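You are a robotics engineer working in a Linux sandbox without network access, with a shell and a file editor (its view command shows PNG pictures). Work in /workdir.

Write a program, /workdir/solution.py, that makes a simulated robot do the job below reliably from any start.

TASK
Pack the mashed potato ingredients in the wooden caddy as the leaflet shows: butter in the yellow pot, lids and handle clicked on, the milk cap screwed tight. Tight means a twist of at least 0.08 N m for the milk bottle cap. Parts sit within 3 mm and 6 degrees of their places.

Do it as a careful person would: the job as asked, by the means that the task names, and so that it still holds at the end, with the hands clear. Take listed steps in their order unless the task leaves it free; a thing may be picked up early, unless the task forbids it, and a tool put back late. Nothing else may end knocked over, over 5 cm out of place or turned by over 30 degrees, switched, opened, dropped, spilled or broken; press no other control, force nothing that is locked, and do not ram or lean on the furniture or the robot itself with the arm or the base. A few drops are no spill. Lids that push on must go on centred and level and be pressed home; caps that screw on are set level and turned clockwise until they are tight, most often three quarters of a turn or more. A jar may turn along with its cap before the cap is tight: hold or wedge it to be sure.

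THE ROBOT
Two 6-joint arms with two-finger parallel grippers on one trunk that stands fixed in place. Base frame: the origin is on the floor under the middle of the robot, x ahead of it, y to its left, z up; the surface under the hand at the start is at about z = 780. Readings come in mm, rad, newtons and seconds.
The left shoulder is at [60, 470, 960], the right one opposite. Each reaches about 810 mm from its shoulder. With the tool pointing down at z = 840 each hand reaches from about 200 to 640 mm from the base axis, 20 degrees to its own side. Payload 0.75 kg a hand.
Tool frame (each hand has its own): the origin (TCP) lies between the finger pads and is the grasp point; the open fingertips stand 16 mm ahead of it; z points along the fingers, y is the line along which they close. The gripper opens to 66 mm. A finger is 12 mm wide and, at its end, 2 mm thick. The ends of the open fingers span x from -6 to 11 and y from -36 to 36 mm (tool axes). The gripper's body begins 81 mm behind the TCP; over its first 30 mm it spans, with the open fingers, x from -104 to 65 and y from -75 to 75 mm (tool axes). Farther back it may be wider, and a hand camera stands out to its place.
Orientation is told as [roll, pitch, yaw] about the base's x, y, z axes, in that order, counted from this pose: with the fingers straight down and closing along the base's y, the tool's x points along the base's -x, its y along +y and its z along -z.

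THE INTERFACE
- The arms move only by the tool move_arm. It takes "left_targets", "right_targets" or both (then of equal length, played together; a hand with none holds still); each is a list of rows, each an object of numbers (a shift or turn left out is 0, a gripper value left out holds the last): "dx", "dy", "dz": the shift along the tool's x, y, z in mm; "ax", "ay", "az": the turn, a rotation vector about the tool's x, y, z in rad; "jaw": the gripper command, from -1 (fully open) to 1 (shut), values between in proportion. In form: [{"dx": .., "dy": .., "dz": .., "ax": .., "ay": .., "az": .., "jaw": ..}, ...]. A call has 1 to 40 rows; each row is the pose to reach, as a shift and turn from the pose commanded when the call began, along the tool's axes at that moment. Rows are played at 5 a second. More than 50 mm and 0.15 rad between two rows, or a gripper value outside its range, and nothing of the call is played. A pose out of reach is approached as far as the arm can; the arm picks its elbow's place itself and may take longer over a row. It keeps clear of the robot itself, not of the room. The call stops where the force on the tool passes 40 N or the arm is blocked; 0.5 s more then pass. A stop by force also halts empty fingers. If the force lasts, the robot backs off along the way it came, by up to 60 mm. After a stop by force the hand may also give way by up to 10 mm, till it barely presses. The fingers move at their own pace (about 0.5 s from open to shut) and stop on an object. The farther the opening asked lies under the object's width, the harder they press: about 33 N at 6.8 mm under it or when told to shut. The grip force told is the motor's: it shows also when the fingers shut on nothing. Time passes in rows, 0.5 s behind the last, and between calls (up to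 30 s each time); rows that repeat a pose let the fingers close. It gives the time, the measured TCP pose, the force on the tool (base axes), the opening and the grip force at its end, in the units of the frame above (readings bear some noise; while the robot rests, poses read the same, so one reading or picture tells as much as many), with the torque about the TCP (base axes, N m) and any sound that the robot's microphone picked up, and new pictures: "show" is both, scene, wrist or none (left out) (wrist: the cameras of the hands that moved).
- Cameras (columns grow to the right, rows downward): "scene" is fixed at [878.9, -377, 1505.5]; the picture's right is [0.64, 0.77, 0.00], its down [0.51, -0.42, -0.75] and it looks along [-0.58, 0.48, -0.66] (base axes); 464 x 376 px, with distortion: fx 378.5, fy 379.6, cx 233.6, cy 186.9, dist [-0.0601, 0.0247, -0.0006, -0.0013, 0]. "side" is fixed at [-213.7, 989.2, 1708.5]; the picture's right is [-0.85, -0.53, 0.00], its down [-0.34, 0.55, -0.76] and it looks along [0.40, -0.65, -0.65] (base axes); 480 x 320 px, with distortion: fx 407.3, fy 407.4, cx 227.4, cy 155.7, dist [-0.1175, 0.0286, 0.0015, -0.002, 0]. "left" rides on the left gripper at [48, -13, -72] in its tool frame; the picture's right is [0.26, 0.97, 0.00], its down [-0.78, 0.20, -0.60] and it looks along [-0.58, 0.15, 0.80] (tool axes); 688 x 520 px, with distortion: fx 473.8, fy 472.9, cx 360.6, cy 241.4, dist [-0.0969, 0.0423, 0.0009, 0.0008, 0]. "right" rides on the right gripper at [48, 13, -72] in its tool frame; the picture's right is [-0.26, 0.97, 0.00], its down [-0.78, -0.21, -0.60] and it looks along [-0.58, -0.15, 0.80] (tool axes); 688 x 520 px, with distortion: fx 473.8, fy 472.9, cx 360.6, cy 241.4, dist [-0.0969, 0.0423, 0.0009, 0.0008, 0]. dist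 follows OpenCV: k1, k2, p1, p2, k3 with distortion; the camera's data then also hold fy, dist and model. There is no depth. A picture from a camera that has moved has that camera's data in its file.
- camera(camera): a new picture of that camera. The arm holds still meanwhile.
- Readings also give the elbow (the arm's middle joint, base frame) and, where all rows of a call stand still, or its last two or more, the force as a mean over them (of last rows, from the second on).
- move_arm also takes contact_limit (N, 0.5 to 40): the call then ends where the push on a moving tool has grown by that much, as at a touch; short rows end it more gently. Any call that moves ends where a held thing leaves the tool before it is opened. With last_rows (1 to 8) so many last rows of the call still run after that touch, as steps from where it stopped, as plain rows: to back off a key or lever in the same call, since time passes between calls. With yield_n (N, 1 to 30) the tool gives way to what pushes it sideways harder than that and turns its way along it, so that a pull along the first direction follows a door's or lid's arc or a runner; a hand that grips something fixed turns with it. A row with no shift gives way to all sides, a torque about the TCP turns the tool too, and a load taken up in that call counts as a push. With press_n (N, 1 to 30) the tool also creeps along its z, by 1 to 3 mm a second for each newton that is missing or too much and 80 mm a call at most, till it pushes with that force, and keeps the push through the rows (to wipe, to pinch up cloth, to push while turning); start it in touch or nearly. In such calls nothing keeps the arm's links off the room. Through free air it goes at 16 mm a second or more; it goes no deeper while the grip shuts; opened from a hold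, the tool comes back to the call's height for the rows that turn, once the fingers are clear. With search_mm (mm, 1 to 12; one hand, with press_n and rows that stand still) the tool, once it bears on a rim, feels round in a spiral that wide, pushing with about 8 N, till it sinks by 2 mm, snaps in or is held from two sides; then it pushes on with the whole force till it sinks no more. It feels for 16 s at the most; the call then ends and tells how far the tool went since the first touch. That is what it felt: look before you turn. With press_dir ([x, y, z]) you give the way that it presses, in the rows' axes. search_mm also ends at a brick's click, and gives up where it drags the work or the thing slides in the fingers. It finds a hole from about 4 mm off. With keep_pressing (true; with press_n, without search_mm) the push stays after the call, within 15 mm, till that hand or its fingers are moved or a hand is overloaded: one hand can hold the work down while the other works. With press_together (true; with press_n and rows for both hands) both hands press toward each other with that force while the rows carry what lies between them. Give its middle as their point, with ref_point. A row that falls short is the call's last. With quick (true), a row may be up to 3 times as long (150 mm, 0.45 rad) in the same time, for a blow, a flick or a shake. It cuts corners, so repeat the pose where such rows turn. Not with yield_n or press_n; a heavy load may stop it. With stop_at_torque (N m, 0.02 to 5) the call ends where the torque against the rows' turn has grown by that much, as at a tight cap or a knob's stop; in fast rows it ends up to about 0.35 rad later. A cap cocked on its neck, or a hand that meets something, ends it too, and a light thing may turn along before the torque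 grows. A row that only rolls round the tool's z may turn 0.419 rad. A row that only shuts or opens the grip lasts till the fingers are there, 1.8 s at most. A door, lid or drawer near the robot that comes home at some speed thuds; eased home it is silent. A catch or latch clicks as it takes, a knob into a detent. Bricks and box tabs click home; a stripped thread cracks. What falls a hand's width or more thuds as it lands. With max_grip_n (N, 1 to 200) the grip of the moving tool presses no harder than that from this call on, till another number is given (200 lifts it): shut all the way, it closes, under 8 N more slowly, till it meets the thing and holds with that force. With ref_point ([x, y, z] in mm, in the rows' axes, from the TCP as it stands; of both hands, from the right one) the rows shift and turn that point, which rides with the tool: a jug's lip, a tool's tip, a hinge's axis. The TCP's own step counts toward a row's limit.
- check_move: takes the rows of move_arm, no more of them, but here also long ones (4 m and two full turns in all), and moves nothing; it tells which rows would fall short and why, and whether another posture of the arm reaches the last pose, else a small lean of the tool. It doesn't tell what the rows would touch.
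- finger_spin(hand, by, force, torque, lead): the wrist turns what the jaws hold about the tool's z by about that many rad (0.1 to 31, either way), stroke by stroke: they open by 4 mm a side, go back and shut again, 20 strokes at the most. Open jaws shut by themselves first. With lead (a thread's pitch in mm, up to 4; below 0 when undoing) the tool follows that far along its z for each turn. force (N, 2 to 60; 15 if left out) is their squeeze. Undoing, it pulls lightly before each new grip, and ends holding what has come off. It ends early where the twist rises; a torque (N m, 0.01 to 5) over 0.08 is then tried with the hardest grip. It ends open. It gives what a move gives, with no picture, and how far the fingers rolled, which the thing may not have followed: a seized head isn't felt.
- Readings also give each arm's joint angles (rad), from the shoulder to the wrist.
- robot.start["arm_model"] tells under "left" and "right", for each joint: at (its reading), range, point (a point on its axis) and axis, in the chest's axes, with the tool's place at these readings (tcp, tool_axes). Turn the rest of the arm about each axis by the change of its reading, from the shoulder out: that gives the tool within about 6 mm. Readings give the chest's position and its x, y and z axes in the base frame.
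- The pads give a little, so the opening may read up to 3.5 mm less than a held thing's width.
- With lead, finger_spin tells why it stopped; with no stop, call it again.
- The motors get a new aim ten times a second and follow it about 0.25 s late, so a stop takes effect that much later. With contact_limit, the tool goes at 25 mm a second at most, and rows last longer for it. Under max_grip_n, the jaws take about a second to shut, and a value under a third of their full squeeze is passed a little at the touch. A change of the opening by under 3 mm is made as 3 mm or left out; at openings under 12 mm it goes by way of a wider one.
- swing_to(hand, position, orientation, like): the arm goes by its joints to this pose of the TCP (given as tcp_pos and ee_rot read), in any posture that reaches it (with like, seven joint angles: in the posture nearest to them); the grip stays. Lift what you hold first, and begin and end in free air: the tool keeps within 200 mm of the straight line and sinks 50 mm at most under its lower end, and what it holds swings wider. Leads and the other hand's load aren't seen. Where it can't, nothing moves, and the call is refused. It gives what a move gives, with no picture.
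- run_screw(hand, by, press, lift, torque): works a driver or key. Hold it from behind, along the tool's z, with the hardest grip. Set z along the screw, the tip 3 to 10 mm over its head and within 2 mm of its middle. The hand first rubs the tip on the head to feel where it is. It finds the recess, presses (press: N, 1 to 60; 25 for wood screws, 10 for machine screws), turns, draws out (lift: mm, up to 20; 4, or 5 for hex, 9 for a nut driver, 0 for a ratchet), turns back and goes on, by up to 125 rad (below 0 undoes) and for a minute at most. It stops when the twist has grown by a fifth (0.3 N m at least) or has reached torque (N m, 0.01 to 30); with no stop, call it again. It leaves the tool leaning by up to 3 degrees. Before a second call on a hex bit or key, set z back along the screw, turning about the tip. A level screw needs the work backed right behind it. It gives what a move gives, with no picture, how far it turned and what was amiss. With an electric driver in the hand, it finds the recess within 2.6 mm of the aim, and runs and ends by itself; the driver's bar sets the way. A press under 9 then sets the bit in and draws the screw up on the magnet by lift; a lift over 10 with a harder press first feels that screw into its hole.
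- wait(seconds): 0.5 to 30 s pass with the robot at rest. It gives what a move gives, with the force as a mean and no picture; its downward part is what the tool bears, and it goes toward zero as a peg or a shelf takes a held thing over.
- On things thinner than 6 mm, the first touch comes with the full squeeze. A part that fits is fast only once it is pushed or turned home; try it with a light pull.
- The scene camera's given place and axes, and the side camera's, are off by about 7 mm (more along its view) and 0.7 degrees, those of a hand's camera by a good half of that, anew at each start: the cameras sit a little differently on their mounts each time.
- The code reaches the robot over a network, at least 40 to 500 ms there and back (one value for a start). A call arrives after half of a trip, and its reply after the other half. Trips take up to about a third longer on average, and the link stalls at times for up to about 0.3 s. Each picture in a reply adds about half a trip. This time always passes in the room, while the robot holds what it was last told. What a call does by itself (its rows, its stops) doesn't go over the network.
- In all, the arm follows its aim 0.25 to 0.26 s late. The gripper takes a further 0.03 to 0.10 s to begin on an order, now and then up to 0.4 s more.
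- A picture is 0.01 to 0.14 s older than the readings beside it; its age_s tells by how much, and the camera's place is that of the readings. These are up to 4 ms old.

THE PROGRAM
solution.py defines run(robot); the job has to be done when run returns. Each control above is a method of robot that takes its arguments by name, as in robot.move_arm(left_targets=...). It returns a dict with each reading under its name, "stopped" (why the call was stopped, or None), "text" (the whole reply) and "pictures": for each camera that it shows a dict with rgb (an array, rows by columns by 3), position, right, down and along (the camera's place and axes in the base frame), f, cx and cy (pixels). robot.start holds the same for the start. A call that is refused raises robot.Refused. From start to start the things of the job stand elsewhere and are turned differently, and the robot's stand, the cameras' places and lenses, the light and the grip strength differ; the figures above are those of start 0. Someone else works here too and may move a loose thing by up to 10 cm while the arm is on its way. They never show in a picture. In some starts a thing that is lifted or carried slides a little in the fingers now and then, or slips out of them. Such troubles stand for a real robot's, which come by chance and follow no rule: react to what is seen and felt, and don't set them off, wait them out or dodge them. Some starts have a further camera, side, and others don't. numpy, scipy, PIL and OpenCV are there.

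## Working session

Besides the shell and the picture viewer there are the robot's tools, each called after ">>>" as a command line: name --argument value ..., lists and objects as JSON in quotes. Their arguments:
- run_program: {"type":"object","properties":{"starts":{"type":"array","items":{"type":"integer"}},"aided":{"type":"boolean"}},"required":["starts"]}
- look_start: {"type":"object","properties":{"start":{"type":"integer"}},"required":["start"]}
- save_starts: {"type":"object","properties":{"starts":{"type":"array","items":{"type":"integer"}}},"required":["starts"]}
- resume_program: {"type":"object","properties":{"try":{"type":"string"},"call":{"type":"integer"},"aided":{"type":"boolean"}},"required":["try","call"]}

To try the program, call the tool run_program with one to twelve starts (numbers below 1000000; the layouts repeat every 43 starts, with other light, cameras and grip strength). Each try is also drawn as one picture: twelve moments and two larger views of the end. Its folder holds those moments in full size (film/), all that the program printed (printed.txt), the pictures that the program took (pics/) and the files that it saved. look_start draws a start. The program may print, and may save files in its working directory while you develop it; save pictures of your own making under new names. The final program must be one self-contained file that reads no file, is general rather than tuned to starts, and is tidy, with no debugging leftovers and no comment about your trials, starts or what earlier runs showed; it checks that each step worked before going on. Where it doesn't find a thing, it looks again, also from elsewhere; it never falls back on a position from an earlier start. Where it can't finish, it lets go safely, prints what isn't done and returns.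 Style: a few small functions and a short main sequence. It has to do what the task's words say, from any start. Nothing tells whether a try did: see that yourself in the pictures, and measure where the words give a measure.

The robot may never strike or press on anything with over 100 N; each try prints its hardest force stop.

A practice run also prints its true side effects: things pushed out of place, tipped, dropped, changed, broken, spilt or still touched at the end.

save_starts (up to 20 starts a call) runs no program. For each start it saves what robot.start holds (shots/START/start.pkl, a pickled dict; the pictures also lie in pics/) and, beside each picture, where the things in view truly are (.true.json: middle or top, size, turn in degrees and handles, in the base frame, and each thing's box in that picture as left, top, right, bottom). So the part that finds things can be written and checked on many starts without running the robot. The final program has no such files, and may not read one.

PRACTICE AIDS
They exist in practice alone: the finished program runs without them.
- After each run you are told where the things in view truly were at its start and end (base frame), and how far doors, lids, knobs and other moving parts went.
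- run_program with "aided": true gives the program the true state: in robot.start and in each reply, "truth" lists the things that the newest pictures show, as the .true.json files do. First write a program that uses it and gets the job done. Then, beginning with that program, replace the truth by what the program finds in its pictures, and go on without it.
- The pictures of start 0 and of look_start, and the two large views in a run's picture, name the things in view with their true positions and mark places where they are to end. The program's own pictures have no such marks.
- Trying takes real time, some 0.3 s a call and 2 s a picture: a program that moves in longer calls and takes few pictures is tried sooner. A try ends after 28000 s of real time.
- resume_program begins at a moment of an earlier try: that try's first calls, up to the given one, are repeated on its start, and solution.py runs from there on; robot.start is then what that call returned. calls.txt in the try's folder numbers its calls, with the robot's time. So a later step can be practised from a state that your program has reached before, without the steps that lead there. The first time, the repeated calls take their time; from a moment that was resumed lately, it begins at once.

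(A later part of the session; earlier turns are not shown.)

```bash
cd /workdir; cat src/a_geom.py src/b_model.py
```

```text
"""Packs the mash kit into its caddy, in the order of the leaflet.

All places are in the caddy's frame (mm): the origin lies under the caddy's middle on the board's top, x points away
from the robot, y to its left, z up. Each arm learns its own errors from pictures of the caddy and the board.
"""
from collections import namedtuple
from contextlib import suppress
from copy import copy
from functools import cached_property, lru_cache, partial
from itertools import chain, islice, product, takewhile
from operator import itemgetter

import cv2
import numpy as np
from scipy.spatial import ConvexHull
from scipy.spatial.transform import Rotation


# ---------------------------------------------------------------- poses

X, Y, Z = np.eye(3)
first = itemgetter(0)
DOWN = np.diag([-1.0, 1.0, -1.0])


def turn(vector):
    return cv2.Rodrigues(np.asarray(vector, float))[0]


def pose(place=(0, 0, 0), axes=np.eye(3)):
    T = np.eye(4)
    T[:3, :3], T[:3, 3] = axes, place
    return T


def inverse(T):
    return pose(-T[:3, :3].T @ T[:3, 3], T[:3, :3].T)


def apply(T, points):
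    return points @ T[:3, :3].T + T[:3, 3]


def from_twist(x):
    return pose(x[:3], turn(x[3:]))


def to_twist(T):
    return np.concatenate([T[:3, 3], Rotation.from_matrix(T[:3, :3]).as_rotvec()])


def shifted(T, by):
    return pose(T[:3, 3] + by, T[:3, :3])


def between(A, B, share):
    return A @ from_twist(to_twist(inverse(A) @ B) * share)


def strides(A, B, length, angle):
    """How many steps of at most that length and angle lie between two poses."""
    move = to_twist(inverse(A) @ B)
    return max(np.linalg.norm(move[:3]) / length, np.linalg.norm(move[3:]) / angle)


def spins(T, step):
    """The poses that T takes as it turns round its own z in such steps."""
    return T @ np.array([pose(axes=turn(spin * Z)) for spin in np.arange(0, 6.28, step)])


def levelled(T, height):
    """The upright pose nearest to T at that height."""
    return pose([*T[:2, 3], height], turn(np.arctan2(T[1, 0] - T[0, 1], T[0, 0] + T[1, 1]) * Z))


def unit(v):
    return v / (np.linalg.norm(v, axis=-1, keepdims=True) + 1e-12)


def angle_between(a, b):
    return np.arccos(np.clip(unit(a) @ unit(b), -1, 1))


def spread(*deviations):
    return np.diag(np.square(deviations))


def in_outer_frame(T, covariance):
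    """A twist's covariance in the frame T, told in the frame that T is given in."""
    R = T[:3, :3]
    A = np.block([[R, np.cross(T[:3, 3], R.T).T], [np.zeros((3, 3)), R]])
    return A @ covariance @ A.T


def slopes(function, x, steps):
    """The Jacobian of a pose-valued function, as twists in the outer frame."""
    back = inverse(function(x))
    return np.array([to_twist(function(x + d) @ back) / step for d, step in zip(np.diag(steps), steps)]).T


# ---------------------------------------------------------------- shapes

class Solid:
    """A convex body, for hiding and for collisions."""

    def __init__(self, corners):
        self.corners = np.array(corners, float)
        hull = ConvexHull(self.corners)
        self.planes = hull.equations[np.unique(hull.equations.round(4), axis=0, return_index=True)[1]]
        self.facets = self.corners[hull.simplices]

    def moved(self, T):
        solid = copy(self)
        solid.corners, solid.facets, solid.planes = apply(T, self.corners), apply(T, self.facets), self.planes @ inverse(T)
        return solid

    def dots(self, gap):
        """Points on the surface, about that far apart."""
        found = [self.corners]
        for facet in self.facets:
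            n = int(np.linalg.norm(facet - np.roll(facet, 1, axis=0), axis=1).max() / gap) + 1
            found.append(np.array([(i, j, n - i - j) for i in range(n + 1) for j in range(n + 1 - i)]) @ facet / n)
        found = np.vstack(found)
        return found[np.unique(np.round(found / gap), axis=0, return_index=True)[1]]

    def distance(self, points):
        return (points @ self.planes[:, :3].T + self.planes[:, 3]).max(-1)

    def hides(self, eye, points, grown):
        a = self.planes[:, :3] @ eye + self.planes[:, 3] - grown
        b = points @ self.planes[:, :3].T + self.planes[:, 3] - grown
        t = a / (a - b + 1e-12)
        enter = np.where((a > 0) & (b < 0), t, 0).max(1)
        leave = np.where((a < 0) & (b > 0), t, 1).min(1)
        return (enter < leave) & ~((a > 0) & (b > 0)).any(1)


class Shape:
    """Solids, edge samples (point, direction) and the cones whose outlines show as edges."""

    def __init__(self, solids=(), lines=(), cones=()):
        self.solids, self.lines, self.cones = list(solids), list(lines), list(cones)

    def __add__(self, other):
        return Shape(self.solids + other.solids, self.lines + other.lines, self.cones + other.cones)

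    def moved(self, T):
        return Shape([solid.moved(T) for solid in self.solids],
                     [np.c_[apply(T, rows[:, :3]), rows[:, 3:] @ T[:3, :3].T] for rows in self.lines],
                     [(T @ own, *sizes) for own, *sizes in self.cones])

    def edges(self, eye):
        found = list(self.lines)
        for T, r0, z0, r1, z1 in self.cones:
            x, y, z = apply(inverse(T), eye)
            cosine = (r0 + (r1 - r0) / (z1 - z0) * (z - z0)) / max(np.hypot(x, y), 1e-6)
            for side in (1, -1) if abs(cosine) < 1 else ():
                angle = np.arctan2(y, x) + side * np.arccos(cosine)
                out = np.array([np.cos(angle), np.sin(angle), 0])
                found.append(line(apply(T, r0 * out + z0 * Z), apply(T, r1 * out + z1 * Z), 3))
        return np.vstack(found)

    def hides(self, eye, points, grown=-0.4):
        hidden = np.zeros(len(points), bool)
        for solid in self.solids:
            hidden |= solid.hides(eye, points, grown)
        return hidden

    def clearance(self, points, enough):
        """The least distance to the points, or `enough` if it is more."""
        for solid in self.solids:
            near = ((points > solid.corners.min(0) - enough) & (points < solid.corners.max(0) + enough)).all(1)
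            enough = solid.distance(points[near]).min(initial=enough)
        return enough

    def dots(self, gap):
        return np.vstack([solid.dots(gap) for solid in self.solids])


def clearance(points, bodies, enough=15.0):
    """The least distance between points and (shape, pose) pairs, or `enough` if it is more."""
    for shape, T in bodies:
        own = apply(T, np.vstack([solid.corners for solid in shape.solids]))
        near = ((points > own.min(0) - enough) & (points < own.max(0) + enough)).all(1)
        if near.any():
            enough = shape.clearance(apply(inverse(T), points[near]), enough)
    return enough


def line(a, b, gap):
    a, b = np.array(a, float), np.array(b, float)
    n = max(int(np.linalg.norm(b - a) / gap), 1)
    return np.c_[a + np.outer((np.arange(n) + 0.5) / n, b - a), np.tile(unit(b - a), (n, 1))]


def circle(radius, z, n, T=np.eye(4)):
    angle = np.arange(n) * 2 * np.pi / n
    out = np.c_[np.cos(angle), np.sin(angle), np.zeros(n)]
    return np.c_[apply(T, radius * out + z * Z), np.cross(Z, out) @ T[:3, :3].T]


def corners(xs, ys, zs):
    return np.array([[x, y, z] for x in xs for y in ys for z in zs], float)


def frame(xs, ys, z, gap):
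    ring = corners(xs, ys, [z])[[0, 1, 3, 2]]
    return [line(a, b, gap) for a, b in zip(ring, np.roll(ring, 1, axis=0))]


def block(xs, ys, zs):
    return Shape([Solid(corners(xs, ys, zs))])


def box(xs, ys, zs, gap=3):
    uprights = [line(c, [c[0], c[1], zs[1]], gap) for c in corners(xs, ys, zs[:1])]
    return block(xs, ys, zs) + Shape(lines=frame(xs, ys, zs[0], gap) + frame(xs, ys, zs[1], gap) + uprights)


def prism(outline, ys):
    """A solid from an outline of (x, z) pairs."""
    return Shape([Solid([[x, y, z] for x, z in outline for y in ys])])


def turned(profile, rims, T=np.eye(4)):
    """A body of revolution from (radius, height) pairs; rims are the circles that show as edges."""
    shape = Shape(lines=[circle(r, z, int(10 + 1.4 * r), T) for r, z in rims])
    for (r0, z0), (r1, z1) in zip(profile, profile[1:]):
        if z1 > z0:
            ends = np.vstack([circle(r0, z0, 16, T), circle(r1, z1, 16, T)])[:, :3]
            shape += Shape([Solid(ends)], cones=[(T, r0, z0, r1, z1)])
    return shape


def rod(a, b, radius, rimmed):
    """A cylinder between two points of the plane y = 0."""
    x, _, z = np.subtract(b, a)
    profile = [(radius, 0), (radius, np.hypot(x, z))]
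    return turned(profile, profile * rimmed, pose(a, turn(np.arctan2(x, z) * Y)))


# ---------------------------------------------------------------- the kit and the gripper

BOARD_X, BOARD_Y, TABLE = (-115.2, 175.2), (-420, 420), -12
WALL_TOP, FLOOR, SOCKET_Y, POST_X = 32.8, 6, 125.4, 145
DIVIDER_XS, DIVIDER_Y = (142.5, 97.5, 52.5), -280
OPEN, PAD, TIP = 66.0, np.array([3.6, 0, 10]), np.array([3.6, 0, 16])


def caddy_shape():
    outer, inner = ((-79.2, 79.2), (-116.3, 116.3)), ((-71.3, 71.3), (-108.4, 108.4))
    shape = Shape(lines=frame(*outer, WALL_TOP, 5) + frame(*inner, WALL_TOP, 6) + frame(*outer, 0.4, 7))
    shape.lines += [line(c, c + WALL_TOP * Z, 5) for c in corners(*outer, [0])]
    shape.lines += [circle(15.9, 15, 20, pose([-36.5, y, 0])) for y in (-57, -91.3)]
    shape += block(*outer, (0, FLOOR))
    for side in (1, -1):
        shape += block((side * inner[0][1], side * outer[0][1]), outer[1], (0, WALL_TOP))
        shape += block(outer[0], (side * inner[1][1], side * outer[1][1]), (0, WALL_TOP))
        shape += turned([(9.6, 0), (9.6, 33.2)], [(9.6, 33.2)], pose([0, side * SOCKET_Y, 0]))
    return shape


def board_shape():
    shape = block(BOARD_X, BOARD_Y, (TABLE, -1.9)) + Shape(lines=frame(BOARD_X, BOARD_Y, -1.9, 8))
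    for side in (1, -1):
        shape += turned([(10.9, 0), (10.9, 27)], [(10.9, 27), (10.9, 0.3)], pose([POST_X, side * SOCKET_Y, 0]))
    return shape


def room_shape():
    """What else the hands must keep clear of: the tops, the dividers' holders and the things behind the board."""
    shape = block(BOARD_X, BOARD_Y, (TABLE, 0)) + block((-900, 900), (-900, 900), (-200, TABLE))
    for x, y in product(DIVIDER_XS, (-55, 55)):
        shape += block((x - 10, x + 10), (DIVIDER_Y + y - 8, DIVIDER_Y + y + 8), (0, 13))
    shape += prism([(190, TABLE), (350, 250), (500, 250), (500, TABLE)], (10, 450))
    return shape + block((235, 600), (-430, 10), (TABLE, 150)) + block((205, 600), (-750, -425), (TABLE, 120))


@lru_cache(maxsize=None)
def finger_shape(gap):
    """Both fingers in the tool's frame."""
    blade = [[8.5, 0, 15.9], [-1.2, 0, 15.9], [8.5, 2.2, 15.9], [-1.2, 2.2, 15.9], [-23.4, 6.1, -45],
             [17, 19.4, -25], [17, 4, -25], [-30, 8, -64], [21, 35, -64], [-30, 35, -64]]
    knuckle = [[x, y, z] for y in (4, 24) for x, z in ((16, -33), (22, -40), (25, -50), (24, -80), (-30, -80))]
    shape = Shape()
    for side in (1, -1):
        own = [(np.array(points) + gap / 2 * Y) * [1, side, 1] for points in (blade, knuckle)]
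        outline = [line(own[0][a], own[0][b], 2) for a, b in ((1, 4), (2, 5), (0, 1))]
        shape += Shape([Solid(points) for points in own], outline)
    return shape


@lru_cache(maxsize=None)
def finger_dots(gap):
    return finger_shape(gap).dots(6)


PALM = (block((-35, 35), (-80, 80), (-116, -77)) + block((42, 74), (-28, 28), (-96, -61))
        + prism([(-119, -116), (-106, -88), (-35, -106), (-35, -140), (-66, -148)], (-29, 29))
        + block((-40, 40), (-40, 40), (-225, -116)))
FOREARM = block((-45, 45), (-45, 45), (-330, 0))
PALM_DOTS, FOREARM_DOTS = PALM.dots(13), FOREARM.dots(30)
CADDY, BOARD, ROOM = caddy_shape(), board_shape(), room_shape()
SCENE = CADDY + BOARD
POT_WALL = sum((block((21.6, 25), (-6.7, 6.7), (0, 55.8)).moved(T) for T in spins(np.eye(4), np.pi / 6)), Shape())


class Part:
    """A loose thing. Its frame has the origin in the middle of its foot; pose is None while it is not found."""

    squeeze, seat, spin_steps, depth, opening = 200, None, (np.pi / 12, np.pi / 12), 38, 7
    leans = [(0, np.eye(4))]  # how the closing fingers may turn it, with a cost for each
    play, swings = np.zeros((6, 6)), ()  # how it may roll in the fingers, and the angles by which a knock may swing it
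    strays = [pose(by) for by in corners((-12, 0, 12), (-12, 0, 12), [0])]  # where to look if it is not quite in its place

    def __init__(self, name, kind, shape, side, place, hold):
        self.name, self.kind, self.shape, self.side, self.place = name, kind, shape, side, place
        self.hold, self.width = hold
        self.pose, self.packed, self.missed, self.dots = None, False, [], shape.dots(6)
        self.height, self.closes = self.dots[:, 2].max(), kind in ("lid", "cap", "top")

    @property
    def goal(self):
        return self.seat.pose @ self.place

    @property
    def home(self):
        """Where it belongs once all that is under it stands in its place."""
        return self.seat.home @ self.place if self.seat else self.pose

    @property
    def body(self):
        return self.shape, self.pose

    def rest_doubt(self, T, sideways):
        """How far the resting part's pose may lie from a guess."""
        if T[2, 2] > 0.995:
            return spread(sideways, sideways, 0.6, 0.006, 0.006, 0.3)
        return spread(sideways, sideways, sideways, 0.1, 0.1, 0.01)

    def credit(self, view, T):
        """How far, from 0 to 1, edges that put the part at T are to be believed."""
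        return 1

    def seated(self, T):
        """Whether the part at T would rest on or in its seat."""
        miss = (T - self.goal)[:3, 3]
        return np.hypot(*miss[:2]) < 20 and miss[2] < 8

    def lose(self, place):
        """Notes that the part is no longer at the place where it was last known to be."""
        self.missed.append(place[:3, 3])
        self.pose, self.packed = None, False

    def grips(self):
        """Pairs of a cost and a pose of the tool in the part's frame."""
        return [(0, grip_pose(self.hold * Z, 0, tilt)) for tilt in TILTS]


class Round(Part):
    """A turned part; paint gives colours by stretches of its profile, as (radius, height, radius, height, colour)."""

    def __init__(self, name, kind, colour, side, place, seat=None, squeeze=200):
        profile, rims, paint, hold = ROUND_KINDS[kind]
        self.depth = {"lid": 10, "cap": 12, "top": 8, "shaker": 58}.get(kind, 38)
        super().__init__(name, kind, turned(profile, rims), side, pose(place), (hold, 2 * profile[0][0]))
        self.profile, self.rims, self.colour, self.seat, self.squeeze = profile, rims, colour, seat, squeeze
        self.paint = [(*stretch[:4], stretch[4] or colour) for stretch in paint]
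        self.swings = (0.3, -0.3, 0.6, -0.6, 0.9, -0.9, 1.2, -1.2) * int(self.height > 40)


class Cube(Round):
    """The butter: sought like a round part, fitted and gripped by its faces."""

    spin_steps, opening = (np.pi / 2, np.pi / 12), 3
    leans = [(3 * abs(spin), pose(axes=turn(spin * Z))) for spin in (0, 0.2, -0.2, 0.4, -0.4)]

    def __init__(self, name, seat):
        super().__init__(name, "cube", "butter", 1, (0, 0, 16), seat, squeeze=4)
        self.shape, self.width = box((-12.2, 12.2), (-12.2, 12.2), (0.3, 24.7)), 25


class Divider(Part):
    """A slotted plate that runs along its own x; it starts in its holder."""

    spin_steps = np.pi, np.pi
    leans = [(16 * lean, pose(8 * Z, turn(-lean * X)) @ pose(-8 * Z)) for lean in (0, 0.06, 0.11, 0.15, 0.19)]
    strays = [pose([x, y, 0], turn(yaw * Z)) for x, y, yaw in corners((-7, 7), (-12, 0, 12), (-0.1, 0, 0.1))]

    def __init__(self, name, half, slots, start_x, place):
        ends = [-half] + [slot + side * 3.25 for slot in slots for side in (-1, 1)] + [half]
        bridge, shape = (0.2, 19) if slots[0] else (19, 37.8), Shape()
        for k, xs in enumerate(zip(ends, ends[1:])):
            shape += box(xs, (-2.5, 2.5), bridge if k % 2 else (0.2, 37.8), 4)
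        super().__init__(name, "divider", shape, -1, place, (29, 5))
        self.half, self.slots, self.depth = half, slots, 26 if slots[0] else 38
        self.pose = pose([start_x, DIVIDER_Y, 0], turn(np.pi / 2 * Z))

    def rest_doubt(self, T, sideways):
        return spread(sideways, sideways, 1, 0.01, 0.005, 0.02)

    def credit(self, view, T):
        points = apply(T, corners(np.linspace(8 - self.half, self.half - 8, 14), [0], (22, 32)))
        wood = view.sample(view.likeness("wood"), apply(inverse(view.pose), points[view.sees(points, [])]))
        return (wood.sum() > 0.3 * len(wood)) * 0.85 ** sum(abs(apply(inverse(T), place)[1]) < 4 for place in self.missed)

    def grips(self):
        spots = [x for x in range(-80, 81, 10) if abs(x) < self.half - 15 and min(abs(x - np.array(self.slots))) > 12]
        return [((x / 60) ** 2, grip_pose([x, 0, self.hold], 0, tilt)) for x in spots for tilt in TILTS]


class Handle(Part):
    """The bow of steel tube; it runs along its own x and starts in its posts."""

    spin_steps, play = (np.pi, np.pi), in_outer_frame(pose(140 * Z), spread(0, 0, 0, 0.03, 0, 0))
    strays = [pose(axes=turn(lean * X)) for lean in (-0.06, 0.06)]

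    def __init__(self):
        bend = [(SOCKET_Y - 22 + 22 * np.cos(angle), 0, 118 + 22 * np.sin(angle)) for angle in np.linspace(0, np.pi / 2, 4)]
        bow = np.array([(SOCKET_Y, 0, 2), *bend, (50, 0, 140)])
        shape = rod((-47, 0, 140), (47, 0, 140), 9.4, True)
        for side, (a, b) in product((1, -1), zip(bow, bow[1:])):
            shape += rod(a * [side, 1, 1], b * [side, 1, 1], 3.8, False)
        across = turn(np.pi / 2 * Z)
        super().__init__("handle", "handle", shape, -1, pose([0, 0, 8], across), (140, 19.4))
        self.pose, self.depth, self.half = pose([POST_X, 0, 0], across), 23, SOCKET_Y

    def rest_doubt(self, T, sideways):
        return spread(sideways, sideways / 2, 1, 0.03, 0.01, 0.01)

    def grips(self):
        return [(0, grip_pose(self.hold * Z, roll, tilt) @ pose(5 * Z)) for tilt in TILTS[::2] for roll in TILTS[::2]]


TILTS = np.radians(np.arange(-70, 71, 5))
ROUND_KINDS = {
    "pot": ([(25, 0), (25, 54), (23.5, 55.8)], [(24.8, 0.5), (25, 28.1), (25, 44.6), (25.1, 54.1), (21.6, 55.8)],
            [(25, 3, 25, 25, "white"), (25, 31, 25, 42, None), (25, 33, 25, 40, None), (25, 47, 25, 53, "white")], 44),
    "lid": ([(28.2, 0), (28.2, 11.9)], [(28.2, 0.6), (28.15, 11.9)], [(28, 3, 28, 9, None), (24, 12, 8, 12, None)], 8),
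    "cube": ([(14, 0), (14, 25)], [(14, 0), (14, 25)], [(13, 5, 13, 20, None), (9, 25, 3, 25, None)], 25),
    "bottle": ([(24.2, 0), (24.2, 60), (21.6, 67.5), (19, 72), (12.8, 76), (12.8, 91)],
               [(24.2, 2.1), (24.2, 32.7), (24.2, 55.4), (12.7, 91)],
               [(24, 6, 24, 28, "white"), (24, 36, 24, 52, None), (23, 62, 16, 74, "white"), (9, 91, 3, 91, "white")], 50),
    "cap": ([(17.4, 0), (17.4, 13.7)], [(17, 0), (17.4, 13.7)], [(17, 3, 17, 11, None), (14, 14, 4, 14, None)], 9),
    "shaker": ([(14, 0), (14, 56.3), (11.6, 56.3), (11.6, 61), (9.8, 63.2)], [(14, 1.1), (14, 56.3), (9.7, 63.2)],
               [(14, 5, 14, 25, None), (14, 30, 14, 52, None), (8, 63, 3, 63, None)], 45),
    "top": ([(14.3, 0), (14.3, 11), (12.2, 13.2)], [(14.3, 0.5), (14.3, 11), (11.8, 13.2)], [(11, 13, 4, 13, None)], 8),
}


def grip_pose(point, roll, tilt):
    """The tool's pose with its pads on a point, closing along y; a tilt above zero lowers the camera's side."""
    return pose(point, turn(roll * X) @ turn(-tilt * Y) @ DOWN) @ pose(-PAD)


def kit():
    """The caddy, then the parts in the order of the leaflet."""
    caddy = Part("caddy", "caddy", CADDY, 0, None, (0, 0))
    caddy.pose, caddy.packed = np.eye(4), True
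    dividers = [Divider("long divider", 108, [-37, 37], DIVIDER_XS[0], pose([0, 0, FLOOR], turn(np.pi / 2 * Z))),
                Divider("left short divider", 71, [0], DIVIDER_XS[2], pose([0, 37, FLOOR])),
                Divider("right short divider", 71, [0], DIVIDER_XS[1], pose([0, -37, FLOOR]))]
    cells = {"yellow": (37, 0), "green": (-37, 0), "blue": (37, 74), "purple": (-37, 74)}
    pots = {colour: Round(colour + " pot", "pot", colour, 1, (*cell, FLOOR), squeeze=13) for colour, cell in cells.items()}
    lids = [Round(colour + " lid", "lid", colour, 1, (0, 0, 48), pot) for colour, pot in pots.items()]
    bottle = Round("milk bottle", "bottle", "red", -1, (37, -74, FLOOR), squeeze=13)
    shakers = [Round("salt", "shaker", "white", -1, (-36.7, -57, FLOOR)),
               Round("pepper", "shaker", "dark", -1, (-36.7, -91.2, FLOOR))]
    tops = [Round(shaker.name + " top", "top", "steel", -1, (0, 0, 56.3), shaker) for shaker in shakers]
    parts = [*dividers, *pots.values(), Cube("butter", pots["yellow"]), *lids, bottle,
             Round("milk cap", "cap", "red", -1, (0, 0, 80), bottle), *shakers, *tops, Handle()]
    for part in parts:
        part.seat = part.seat or caddy
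    return [caddy, *parts]
```

```bash
cd /workdir; cat src/c_view.py src/d_arm.py
```

```text
# ---------------------------------------------------------------- pictures

WOOD = np.array([0.16, -0.33, 5.1])
COLOURS = {  # log(red / green), log(blue / green) and log(green), less those of the board: middle and spread
    "green": ((-0.72, -0.36, -0.3), (0.22, 0.16, 0.8)), "blue": ((-0.66, 0.74, -0.5), (0.2, 0.2, 0.8)),
    "purple": ((0.2, 0.86, -0.8), (0.13, 0.2, 0.8)), "yellow": ((0.05, -1.15, 0), (0.12, 0.42, 0.8)),
    "red": ((0.88, 0.02, -1), (0.22, 0.16, 0.8)), "white": ((-0.12, 0.25, 0.15), (0.08, 0.14, 0.5)),
    "dark": ((-0.1, 0.25, -1.1), (0.1, 0.14, 0.4)), "butter": ((-0.1, -0.13, 0.3), (0.055, 0.13, 0.3)),
    "steel": ((-0.14, 0.3, -0.4), (0.09, 0.14, 0.8)), "wood": ((0, -0.04, -0.1), (0.12, 0.17, 0.8)),
    "shaded butter": ((-0.05, -0.18, -0.5), (0.1, 0.14, 1)),
}


class View:
    """One picture of a hand's camera, with the camera's pose and the fingers that stand in front of it."""

    def __init__(self, picture, mount, gap):
        self.rgb = picture["rgb"]
        self.size = np.array(self.rgb.shape[1::-1])
        self.focal = np.array([picture["f"], picture.get("fy", picture["f"])])
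        self.centre = np.array([picture["cx"], picture["cy"]])
        self.lens = np.array(picture.get("dist", np.zeros(5)))
        self.pose, self.mount, self.gap = np.eye(4), mount, gap
        self.fingers = finger_shape(gap)
        self.covers, self.wood, self.mask, self.maps = [], WOOD, 1, {}
        logs = np.log(cv2.GaussianBlur(self.rgb.astype(np.float32), (0, 0), 0.7) + 30)
        grey = logs.mean(2, keepdims=True)
        self.layers = np.dstack([0.6 * grey, 2 * (logs - grey)])
        logs = np.log(cv2.pyrDown(self.rgb.astype(np.float32)) + 8)
        self.tints = np.dstack([logs[..., ::2] - logs[..., 1:2], logs[..., 1]])

    def pixels(self, points):
        """Where points in the camera's frame fall in the picture."""
        x = points[..., :2] / np.maximum(points[..., 2:], 1e-3)
        r2 = np.minimum((x * x).sum(-1, keepdims=True), 4)
        k1, k2, p1, p2 = self.lens[:4]
        skew = 2 * (x[..., :1] * p2 + x[..., 1:] * p1)
        return (x * (1 + k1 * r2 + k2 * r2 * r2 + skew) + r2 * [p2, p1]) * self.focal + self.centre

    def frames(self, points):
        uv = self.pixels(points)
        return (points[..., 2] > 15) & ((uv > 4) & (uv < self.size - 5)).all(-1)

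    def sees(self, points, bodies):
        """Which points lie in the picture, hidden neither by the fingers nor by the (shape, pose) pairs."""
        seen = self.frames(apply(inverse(self.pose), points))
        for shape, T, grown in [(self.fingers, self.pose @ inverse(self.mount), 0.7)] + [(*b, -0.4) for b in bodies]:
            back = inverse(T)
            seen[seen] = ~shape.hides(apply(back, self.pose[:3, 3]), apply(back, points[seen]), grown)
        return seen

    def shown(self, shape, T, bodies):
        """The edge samples of a shape that are to be seen."""
        edges = shape.edges(apply(inverse(T), self.pose[:3, 3]))
        return edges[self.sees(apply(T, edges[:, :3]), [(shape, T), *bodies])]

    def cells(self, points):
        """Rows and columns, in the maps of half size, of points in the camera's frame."""
        uv = np.clip(self.pixels(points) / 2 + 0.5, 0, self.size / 2 - 1).astype(int)
        return uv[..., 1], uv[..., 0]

    def sample(self, layer, points):
        return layer[self.cells(points)] * self.frames(points)

    def clear(self, bodies=()):
        """A map of half size: 0 where the fingers or the (shape, pose) pairs are, else 1."""
        mask = np.ones(self.tints.shape[:2], np.uint8)
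        for shape, T in [(self.fingers, self.pose @ inverse(self.mount)), *bodies]:
            for solid in shape.solids:
                points = apply(inverse(self.pose) @ T, solid.dots(15) if shape is self.fingers else solid.corners)
                points = points[points[:, 2] > np.maximum(np.hypot(*points[:, :2].T) / 2, 5)]
                if len(points) > 2:
                    cv2.fillConvexPoly(mask, cv2.convexHull((self.pixels(points) / 2).astype(np.int32)), 0)
        return cv2.erode(mask, np.ones((3, 3), np.uint8))

    @cached_property
    def edge_maps(self):
        """Maps of half size that tell, for eight directions, whether an edge that runs that way is near."""
        dx, dy = (cv2.Sobel(self.layers, -1, k, 1 - k, scale=0.25) for k in (1, 0))
        whole, maps = np.linalg.norm(np.dstack([dx, dy]), axis=2), []
        for angle in np.arange(8) * np.pi / 8:
            slope = np.linalg.norm(dy * np.float32(np.cos(angle)) - dx * np.float32(np.sin(angle)), axis=2)
            strong = np.clip(slope / 0.06 - 0.25, 0, 1) * (slope > 0.9 * whole)
            maps.append(cv2.pyrDown(cv2.dilate(cv2.blur(strong, (2, 2)), np.ones((5, 5), np.uint8))))
        return np.array(maps)

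    def evidence(self, colour, points, tangents):
        """How much the picture has of a colour, or of an "edge" along the tangents, at points; and which it shows."""
        cells = self.cells(points)
        seen = self.frames(points) * self.mask[cells]
        if colour == "edge":
            along = tangents[..., :2] * points[..., 2:] - points[..., :2] * tangents[..., 2:]
            ways = np.round(np.arctan2(along[..., 1], along[..., 0]) * 8 / np.pi).astype(int) % 8
            return self.edge_maps[(ways, *cells)], seen
        return self.likeness(colour)[cells], seen

    def likeness(self, colour):
        """A map of half size that tells, from 0 to 1, where the picture has that colour."""
        if colour not in self.maps:
            middle, width = COLOURS[colour]
            self.maps[colour] = np.exp(-0.5 * (((self.tints - self.wood - middle) / width) ** 2).sum(2))
        return self.maps[colour]

    def balance(self, bodies):
        """Takes the board's colour as the measure for all others, if enough of it shows."""
        spots = corners(range(-105, 170, 15), [y for y in range(-410, 411, 15) if abs(y) > 140], [0])
        spots = spots[self.sees(spots, bodies)]
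        tints = self.tints[self.cells(apply(inverse(self.pose), spots))]
        tints = tints[(np.abs(tints - WOOD) < (0.2, 0.22, 0.7)).all(1)]
        if len(tints) > 40:
            self.wood = np.median(tints, axis=0)

    def outline(self, T, edges):
        """Pixels and normals of edge samples whose frame is T, seen from the camera."""
        points = apply(T, edges[:, :3])
        uv = self.pixels(points)
        along = unit(self.pixels(points + 0.1 * edges[:, 3:] @ T[:3, :3].T) - uv)
        return uv, along[:, ::-1] * [1, -1]

    def steps(self, uv, normals, reach):
        """The five strongest steps of colour along each normal: their offsets and strengths."""
        offsets = np.arange(-reach - 2, reach + 3)
        profile = 0
        for aside in range(-2, 3):
            at = (uv[:, None] + offsets[:, None] * normals[:, None] + aside * normals[:, None, ::-1] * [1, -1])
            profile += cv2.remap(self.layers, at.astype(np.float32), None, cv2.INTER_LINEAR,
                                 borderMode=cv2.BORDER_REPLICATE) / 5
        slope = np.linalg.norm(profile[:, 2:] - profile[:, :-2], axis=2)
        a, b, c = slope[:, :-2], slope[:, 1:-1], slope[:, 2:]
        peaks = np.where((b >= a) & (b > c), b, 0)
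        exact = offsets[2:-2] + np.clip(0.5 * (a - c) / np.minimum(a - 2 * b + c, -1e-6), -0.5, 0.5)
        best = np.argsort(-peaks, axis=1)[:, :5]
        return np.take_along_axis(exact, best, 1), np.take_along_axis(peaks, best, 1)


class Match:
    """The edges of a shape that one view shows, with the steps of colour near them."""

    def __init__(self, view, shape, T, bodies, width, hidden=True):
        edges = view.shown(shape, T, bodies) if hidden else np.vstack(shape.lines)
        edges = edges[view.frames(apply(inverse(view.pose) @ T, edges[:, :3]))]
        self.view, self.points = view, edges[:, :3]
        if len(edges):
            self.uv, self.normals = view.outline(inverse(view.pose) @ T, edges)
            self.offsets, self.strengths = view.steps(self.uv, self.normals, int(2 + 1.8 * width))

    def misses(self, T):
        """The Jacobian for a twist in the shape's frame, and the ways (pixels) to the steps with their weights."""
        own = inverse(self.view.pose) @ T
        points = apply(own, self.points)
        uv = self.view.pixels(points)
        gradient = np.stack([((self.view.pixels(points + 0.01 * axis) - uv) * self.normals).sum(1) * 100
                             for axis in own[:3, :3].T], axis=1)
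        misses = self.offsets - ((uv - self.uv) * self.normals).sum(1, keepdims=True)
        return np.c_[gradient, np.cross(self.points, gradient)], misses, np.minimum(self.strengths / 0.1, 1) ** 2


def descend(J, misses, weights, twists, middle, prior, width):
    """One step of a robust fit from each twist: the new twists, the old ones' merits and what the edges tell."""
    misses = misses - (twists @ J.T)[..., None]
    merits = weights * np.exp(-0.5 * (misses / width) ** 2)
    misses, merits = np.take_along_axis(misses, merits.argmax(2)[..., None], 2)[..., 0], merits.max(2)
    weighted = J.T * (merits / (width ** 2 + 2 * misses ** 2))[:, None]
    pull = weighted @ misses[..., None] + prior @ (middle - twists)[..., None]
    return twists + np.linalg.solve(weighted @ J + prior, pull)[..., 0], merits.mean(1), weighted @ J


class Fit:
    """The pose near a guess at which a shape's edges best lie on those of the views; widths are in pixels."""

    def __init__(self, shape, guess, doubt, views, bodies=(), widths=(4, 2, 1), start=None, hidden=True, tries=0):
        self.pose, prior = guess if start is None else start, np.linalg.inv(doubt)
        self.count, self.quality, self.knowledge = 0, 0.0, np.zeros((6, 6))
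        for k, width in enumerate(widths):
            matches = [Match(view, shape, self.pose, list(bodies) + view.covers, width, hidden) for view in views]
            matches = [match for match in matches if len(match.points)]
            if not matches:
                break
            rows = list(map(np.concatenate, zip(*(match.misses(self.pose) for match in matches))))
            twists, narrowing = np.zeros((1, 6)), [width] * 4
            if tries and k == 0:
                twists = np.random.default_rng(0).multivariate_normal(twists[0], doubt, tries)
                narrowing = np.geomspace(max(width / 3, 2), widths[-1], 8)
            for near in narrowing:
                twists, merits, told = descend(*rows, twists, to_twist(inverse(self.pose) @ guess), prior, near)
            best = np.argmax(merits - 0.003 * ((twists @ prior) * twists).sum(1))
            self.pose = self.pose @ from_twist(twists[best])
            self.count, self.quality, self.knowledge = len(rows[0]), merits[best], told[best]


class Search(Fit):
    """A fit from many starts, up to nearly twice that many mm off the guess."""

    def __init__(self, shape, guess, doubt, views, bodies, reach=6):
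        scale = views[0].focal[0] / np.linalg.norm((guess - views[0].pose)[:3, 3])
        widths = np.maximum(scale * np.array([reach, 1.5, 0.9, 0.55]), 1)
        super().__init__(shape, guess, doubt, views, bodies, widths, tries=3 * reach ** 2)
        self.found = self.quality > 0.5 and self.count > 15


# ---------------------------------------------------------------- the arms

CADDY_GUESS = np.array([420.0, 0, 792])
STIFFNESS, SAG = np.array([350, 190, 450, 50, 120, 20]), 5.5e-5
ERROR_SIZES = np.array([40, 40, 8, 0.012, 0.012, 0.08, 0.04, 0.04, 0.06, 0.06, 0.07, 1, 1, 1.5, 0.004, 0.004])
VIEW_NOISE = spread(0.4, 0.4, 0.5, 0.0015, 0.0015, 0.001)


class Trouble(Exception):
    """A step did not work out."""


def jaw(gap):
    return {} if gap is None else {"jaw": float(np.clip(1 - 2 * gap / OPEN, -1, 1))}


def slack(q):
    """How far (rad) each motor's aim has to lead before friction lets its joint follow."""
    return np.array([2, 14 + 9 * np.sin(q[1]), 6, 2.5, 3, 4]) / 1000


class Arm:
    """An arm in terms of its read joint angles, and the errors that lead from these to its true pose."""

    def __init__(self, robot, hand):
        self.robot, self.hand, self.side = robot, hand, 1 if hand == "left" else -1
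        model = robot.start["arm_model"][hand]
        points = np.array(model["point"] + [model["tcp"]])[[1, 3, 5, 7]]
        self.shoulder = points[0] + robot.start["chest position"]
        self.lengths = np.linalg.norm(np.diff(points, axis=0), axis=1)
        self.base, self.errors, self.error_doubt = pose(self.shoulder - CADDY_GUESS), np.zeros(16), spread(*ERROR_SIZES)
        self.sightings, self.lag, self.held, self.grasp = [], np.zeros(6), None, np.eye(4)
        self.joints, self.other, self.heard = None, None, ""
        self.home = self.solve(pose([200, 0, 150], DOWN))
        self.read(robot.start)
        picture = robot.start["pictures"][hand]
        axes = Rotation.from_matrix(np.array([picture[key] for key in ("right", "down", "along")]).T).as_matrix()
        self.mount = inverse(self.tool) @ pose(picture["position"] - CADDY_GUESS, axes)
        self.view = View(picture, self.mount, self.gap)

    def read(self, reply):
        axes = Rotation.from_euler("xyz", reply[self.hand + "_ee_rot"]).as_matrix() @ DOWN
        joints = self.solve(pose(reply[self.hand + "_tcp_pos"] - self.shoulder, axes))
        if self.joints is not None:
            self.lag = self.lag - (joints - self.joints)
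        self.joints, self.gap = joints, reply[self.hand + "_finger_gap"]
        self.reply = reply  # dev
        self.heard += reply.get("heard") or ""

    def call(self, rows, **options):
        try:
            reply = self.robot.move_arm(**{self.hand + "_targets": rows}, **options)
        except self.robot.Refused as refusal:
            raise Trouble(refusal) from None
        self.read(reply)
        self.other.read(reply)
        return reply

    # kinematics

    def chain(self, q):
        """The tool's pose from the shoulder, for joint angles counted from the arm standing straight up."""
        swivel = turn(q[0] * Z)
        upper, fore = swivel @ turn(q[1] * Y), swivel @ turn((q[1] + q[2]) * Y)
        tool = fore @ turn(q[3] * Z) @ turn(q[4] * Y) @ turn(q[5] * Z)
        return pose(self.lengths @ [upper[:, 2], fore[:, 2], tool[:, 2]], tool)

    def solve(self, T):
        a, b, c = self.lengths
        wrist = T[:3, 3] - c * T[:3, 2]
        elbow = np.arccos(np.clip((wrist @ wrist - a * a - b * b) / (2 * a * b), -1, 1))
        swivel = np.arctan2(wrist[1], wrist[0])
        lean = np.arctan2(np.hypot(*wrist[:2]), wrist[2]) - np.arctan2(b * np.sin(elbow), a + b * np.cos(elbow))
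        R = (turn(swivel * Z) @ turn((lean + elbow) * Y)).T @ T[:3, :3]
        return np.array([swivel, lean, elbow, np.arctan2(R[1, 2], R[0, 2]), np.arccos(np.clip(R[2, 2], -1, 1)),
                         np.arctan2(R[2, 1], -R[2, 0])])

    def true(self, q, errors=None):
        e = self.errors if errors is None else errors
        return self.base @ pose(e[:3], turn([e[3], e[4], 0])) @ self.chain(q + e[5:11]) @ from_twist([*e[11:], 0])

    def angles(self, T):
        """The readings at which the tool truly is at T."""
        e = self.errors
        root = self.base @ pose(e[:3], turn([e[3], e[4], 0]))
        return self.solve(inverse(root) @ T @ inverse(from_twist([*e[11:], 0]))) - e[5:11]

    @property
    def tool(self):
        return self.true(self.joints)

    def forearm(self, q):
        wrist = self.true(q) @ pose(-self.lengths[2] * Z)
        return wrist @ pose(axes=(turn(q[3] * Z) @ turn(q[4] * Y) @ turn(q[5] * Z)).T)

    @property
    def bodies(self):
        return [(PALM + finger_shape(round(self.gap)), self.tool), (FOREARM, self.forearm(self.joints))]

    def dots(self, q):
        """Points on the forearm, the hand and what it holds."""
        own = [PALM_DOTS, finger_dots(round(self.gap))] + ([apply(self.grasp, self.held.dots)] if self.held else [])
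        return np.vstack([apply(self.true(q), np.vstack(own)), apply(self.forearm(q), FOREARM_DOTS)])

    def room(self, q):
        """How far (rad) a posture lies inside the joints' ranges and away from the stretched arm and wrist."""
        elbow = min(q[2], q[2] + self.errors[7])
        return min(elbow - 0.3, 2.8 - q[2], 1.38 - q[1], 2.2 - abs(q[0]), 1.5 - abs(q[3]), q[4] - 0.3,
                   2.15 - q[4], 2.95 - abs(q[5]))

    # calibration

    def learn(self, camera, knowledge):
        """Takes in where the camera truly is and fits the arm's errors to all such sightings."""
        weight = knowledge @ np.linalg.inv(np.eye(6) + in_outer_frame(camera, VIEW_NOISE) @ knowledge)
        self.sightings.append((self.joints, inverse(camera @ inverse(self.mount)), weight))
        for _ in range(3 if len(self.sightings) < 5 else 1):
            normal = np.diag(ERROR_SIZES ** -2.0)
            pull = -normal @ self.errors
            for q, back, weight in self.sightings:
                J = slopes(lambda e: self.true(q, e), self.errors, ERROR_SIZES / 1000)
                miss = to_twist(self.true(q) @ back)
                weighted = J.T @ weight / (1 + (len(self.sightings) > 4) * (miss @ weight @ miss) / 30)
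                normal, pull = normal + weighted @ J, pull - weighted @ miss
            self.errors, self.error_doubt = self.errors + np.linalg.solve(normal, pull), np.linalg.inv(normal)

    def camera_doubt(self):
        J = slopes(lambda e: self.true(self.joints, e), self.errors, ERROR_SIZES / 1000)
        return J @ self.error_doubt @ J.T + in_outer_frame(self.tool @ self.mount, VIEW_NOISE)

    def snap(self):
        view = View(self.call([{}], show="wrist")["pictures"][self.hand], self.mount, self.gap)
        view.pose, view.wood, self.view = self.tool @ self.mount, self.view.wood, view
        return view

    # motion

    def aims(self, path, force=np.zeros(3)):
        """The motors' aims for a path: each joint leads by its friction's slack and by its give under a rising force."""
        last, way, aims = self.joints, np.zeros(6), []
        for k, q in enumerate(path):
            pads = np.array([apply(self.true(q + change), PAD) for change in np.eye(7, 6) / 1000])
            q = q + (pads[:6] - pads[6]) @ force * min(k / 4, 1) / STIFFNESS
            way, last = np.clip(way + (q - last) / (slack(q) if force.any() else 0.001), -1, 1), q
            aims.append(q + way * slack(q))
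        return aims

    def command(self, q):
        """The pose to ask for, given that the shoulder sags the more the farther the arm reaches."""
        return self.chain(q - np.eye(6)[1] * SAG * np.hypot(*self.chain(q)[:2, 3]))

    def drive(self, aims, gap=None):
        """Leads the motors' aim through these postures, in steps that the robot accepts."""
        last, twists = self.command(self.joints + self.lag), []
        back = inverse(last)
        for T in map(self.command, aims):
            n = int(strides(last, T, 48, 0.14)) + 1
            twists += [to_twist(back @ between(last, T, (k + 1) / n)).tolist() for k in range(n)]
            last = T
        reply = self.call([dict(zip(("dx", "dy", "dz", "ax", "ay", "az"), twist), **jaw(gap)) for twist in twists])
        self.lag = aims[-1] - self.joints
        if reply["stopped"]:
            self.lag = np.zeros(6)
            raise Trouble(f"the {self.hand} hand was stopped: {reply['stopped']}")
        return reply

    def play(self, path, gap=None):
        """Plays postures as rows; the joints end in the middle of their slack, and a small miss is learnt as an offset."""
        aims, play, small = self.aims(path), slack(path[-1]), 0.002 + 0.04 * np.abs(path[-1] - self.joints).max()
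        self.drive(aims + [aims[-1], aims[-1], path[-1]], gap)
        led = np.abs(aims[-1] - path[-1]) > 0.9 * play
        self.lag = np.clip(self.lag - led * np.clip(self.lag, -small, small), -play, play)

    def follow(self, path, gap=None):
        for k in range(0, len(path), 24):
            self.play(path[k:k + 24], gap)

    def bear(self, path, force):
        """Follows a path while pushing with a force, and lets up; gives the twist about the tool's z at the path's end."""
        reply = self.drive(self.aims([path[0]] * 4 + path, np.array(force)))
        self.drive([path[-1]] * 2)
        return -self.chain(self.joints)[:3, 2] @ reply[self.hand + "_torque"]

    def press(self, forces):
        """Presses straight down with one force after another, till the last part gripped is heard to snap home."""
        for force in takewhile(lambda force: "snap" not in self.heard, forces):
            self.bear([self.joints] * 3, -force * Z)
            print('    press', force, self.heard)  # dev

    def arc(self, start, goal):
        """A smooth way through joint space."""
        poses = [self.chain(start + share * (goal - start)) for share in np.linspace(0, 1, 9)]
        worst = max(strides(A, B, 36, 0.11) for A, B in zip(poses, poses[1:]))
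        t = np.linspace(0, 1, int(8 * 1.3 * worst) + 3)[1:]
        eased = t - 0.3 * np.sin(2 * np.pi * t) / (2 * np.pi)
        return [start + share * (goal - start) for share in eased]

    def straight(self, T, step):
        """A straight way for the tool, in rows of so many mm."""
        n = int(strides(self.tool, T, step, step / 300)) + 1
        return [self.angles(between(self.tool, T, (k + 1) / n)) for k in range(n)]

    def reach(self, T, step=6, gap=None):
        self.follow(self.straight(T, step), gap)

    def trim(self, T, tolerance, lever=30, tries=5):
        """Corrects the tool's pose till it is that near to T sideways, a lever's length from the tool too."""
        for _ in range(tries):
            miss = to_twist(inverse(pose(T[:3, 3])) @ self.tool @ inverse(pose(axes=T[:3, :3])))
            if np.hypot(*miss[:2]) + lever * abs(miss[5]) < tolerance and abs(miss[2]) < 2:
                return
            self.play([self.angles(shifted(T, np.clip(miss[2], -1.5, 1.5) * Z))])

    def set_jaws(self, gap, **options):
        self.call([jaw(gap)] * 3, **options)
```

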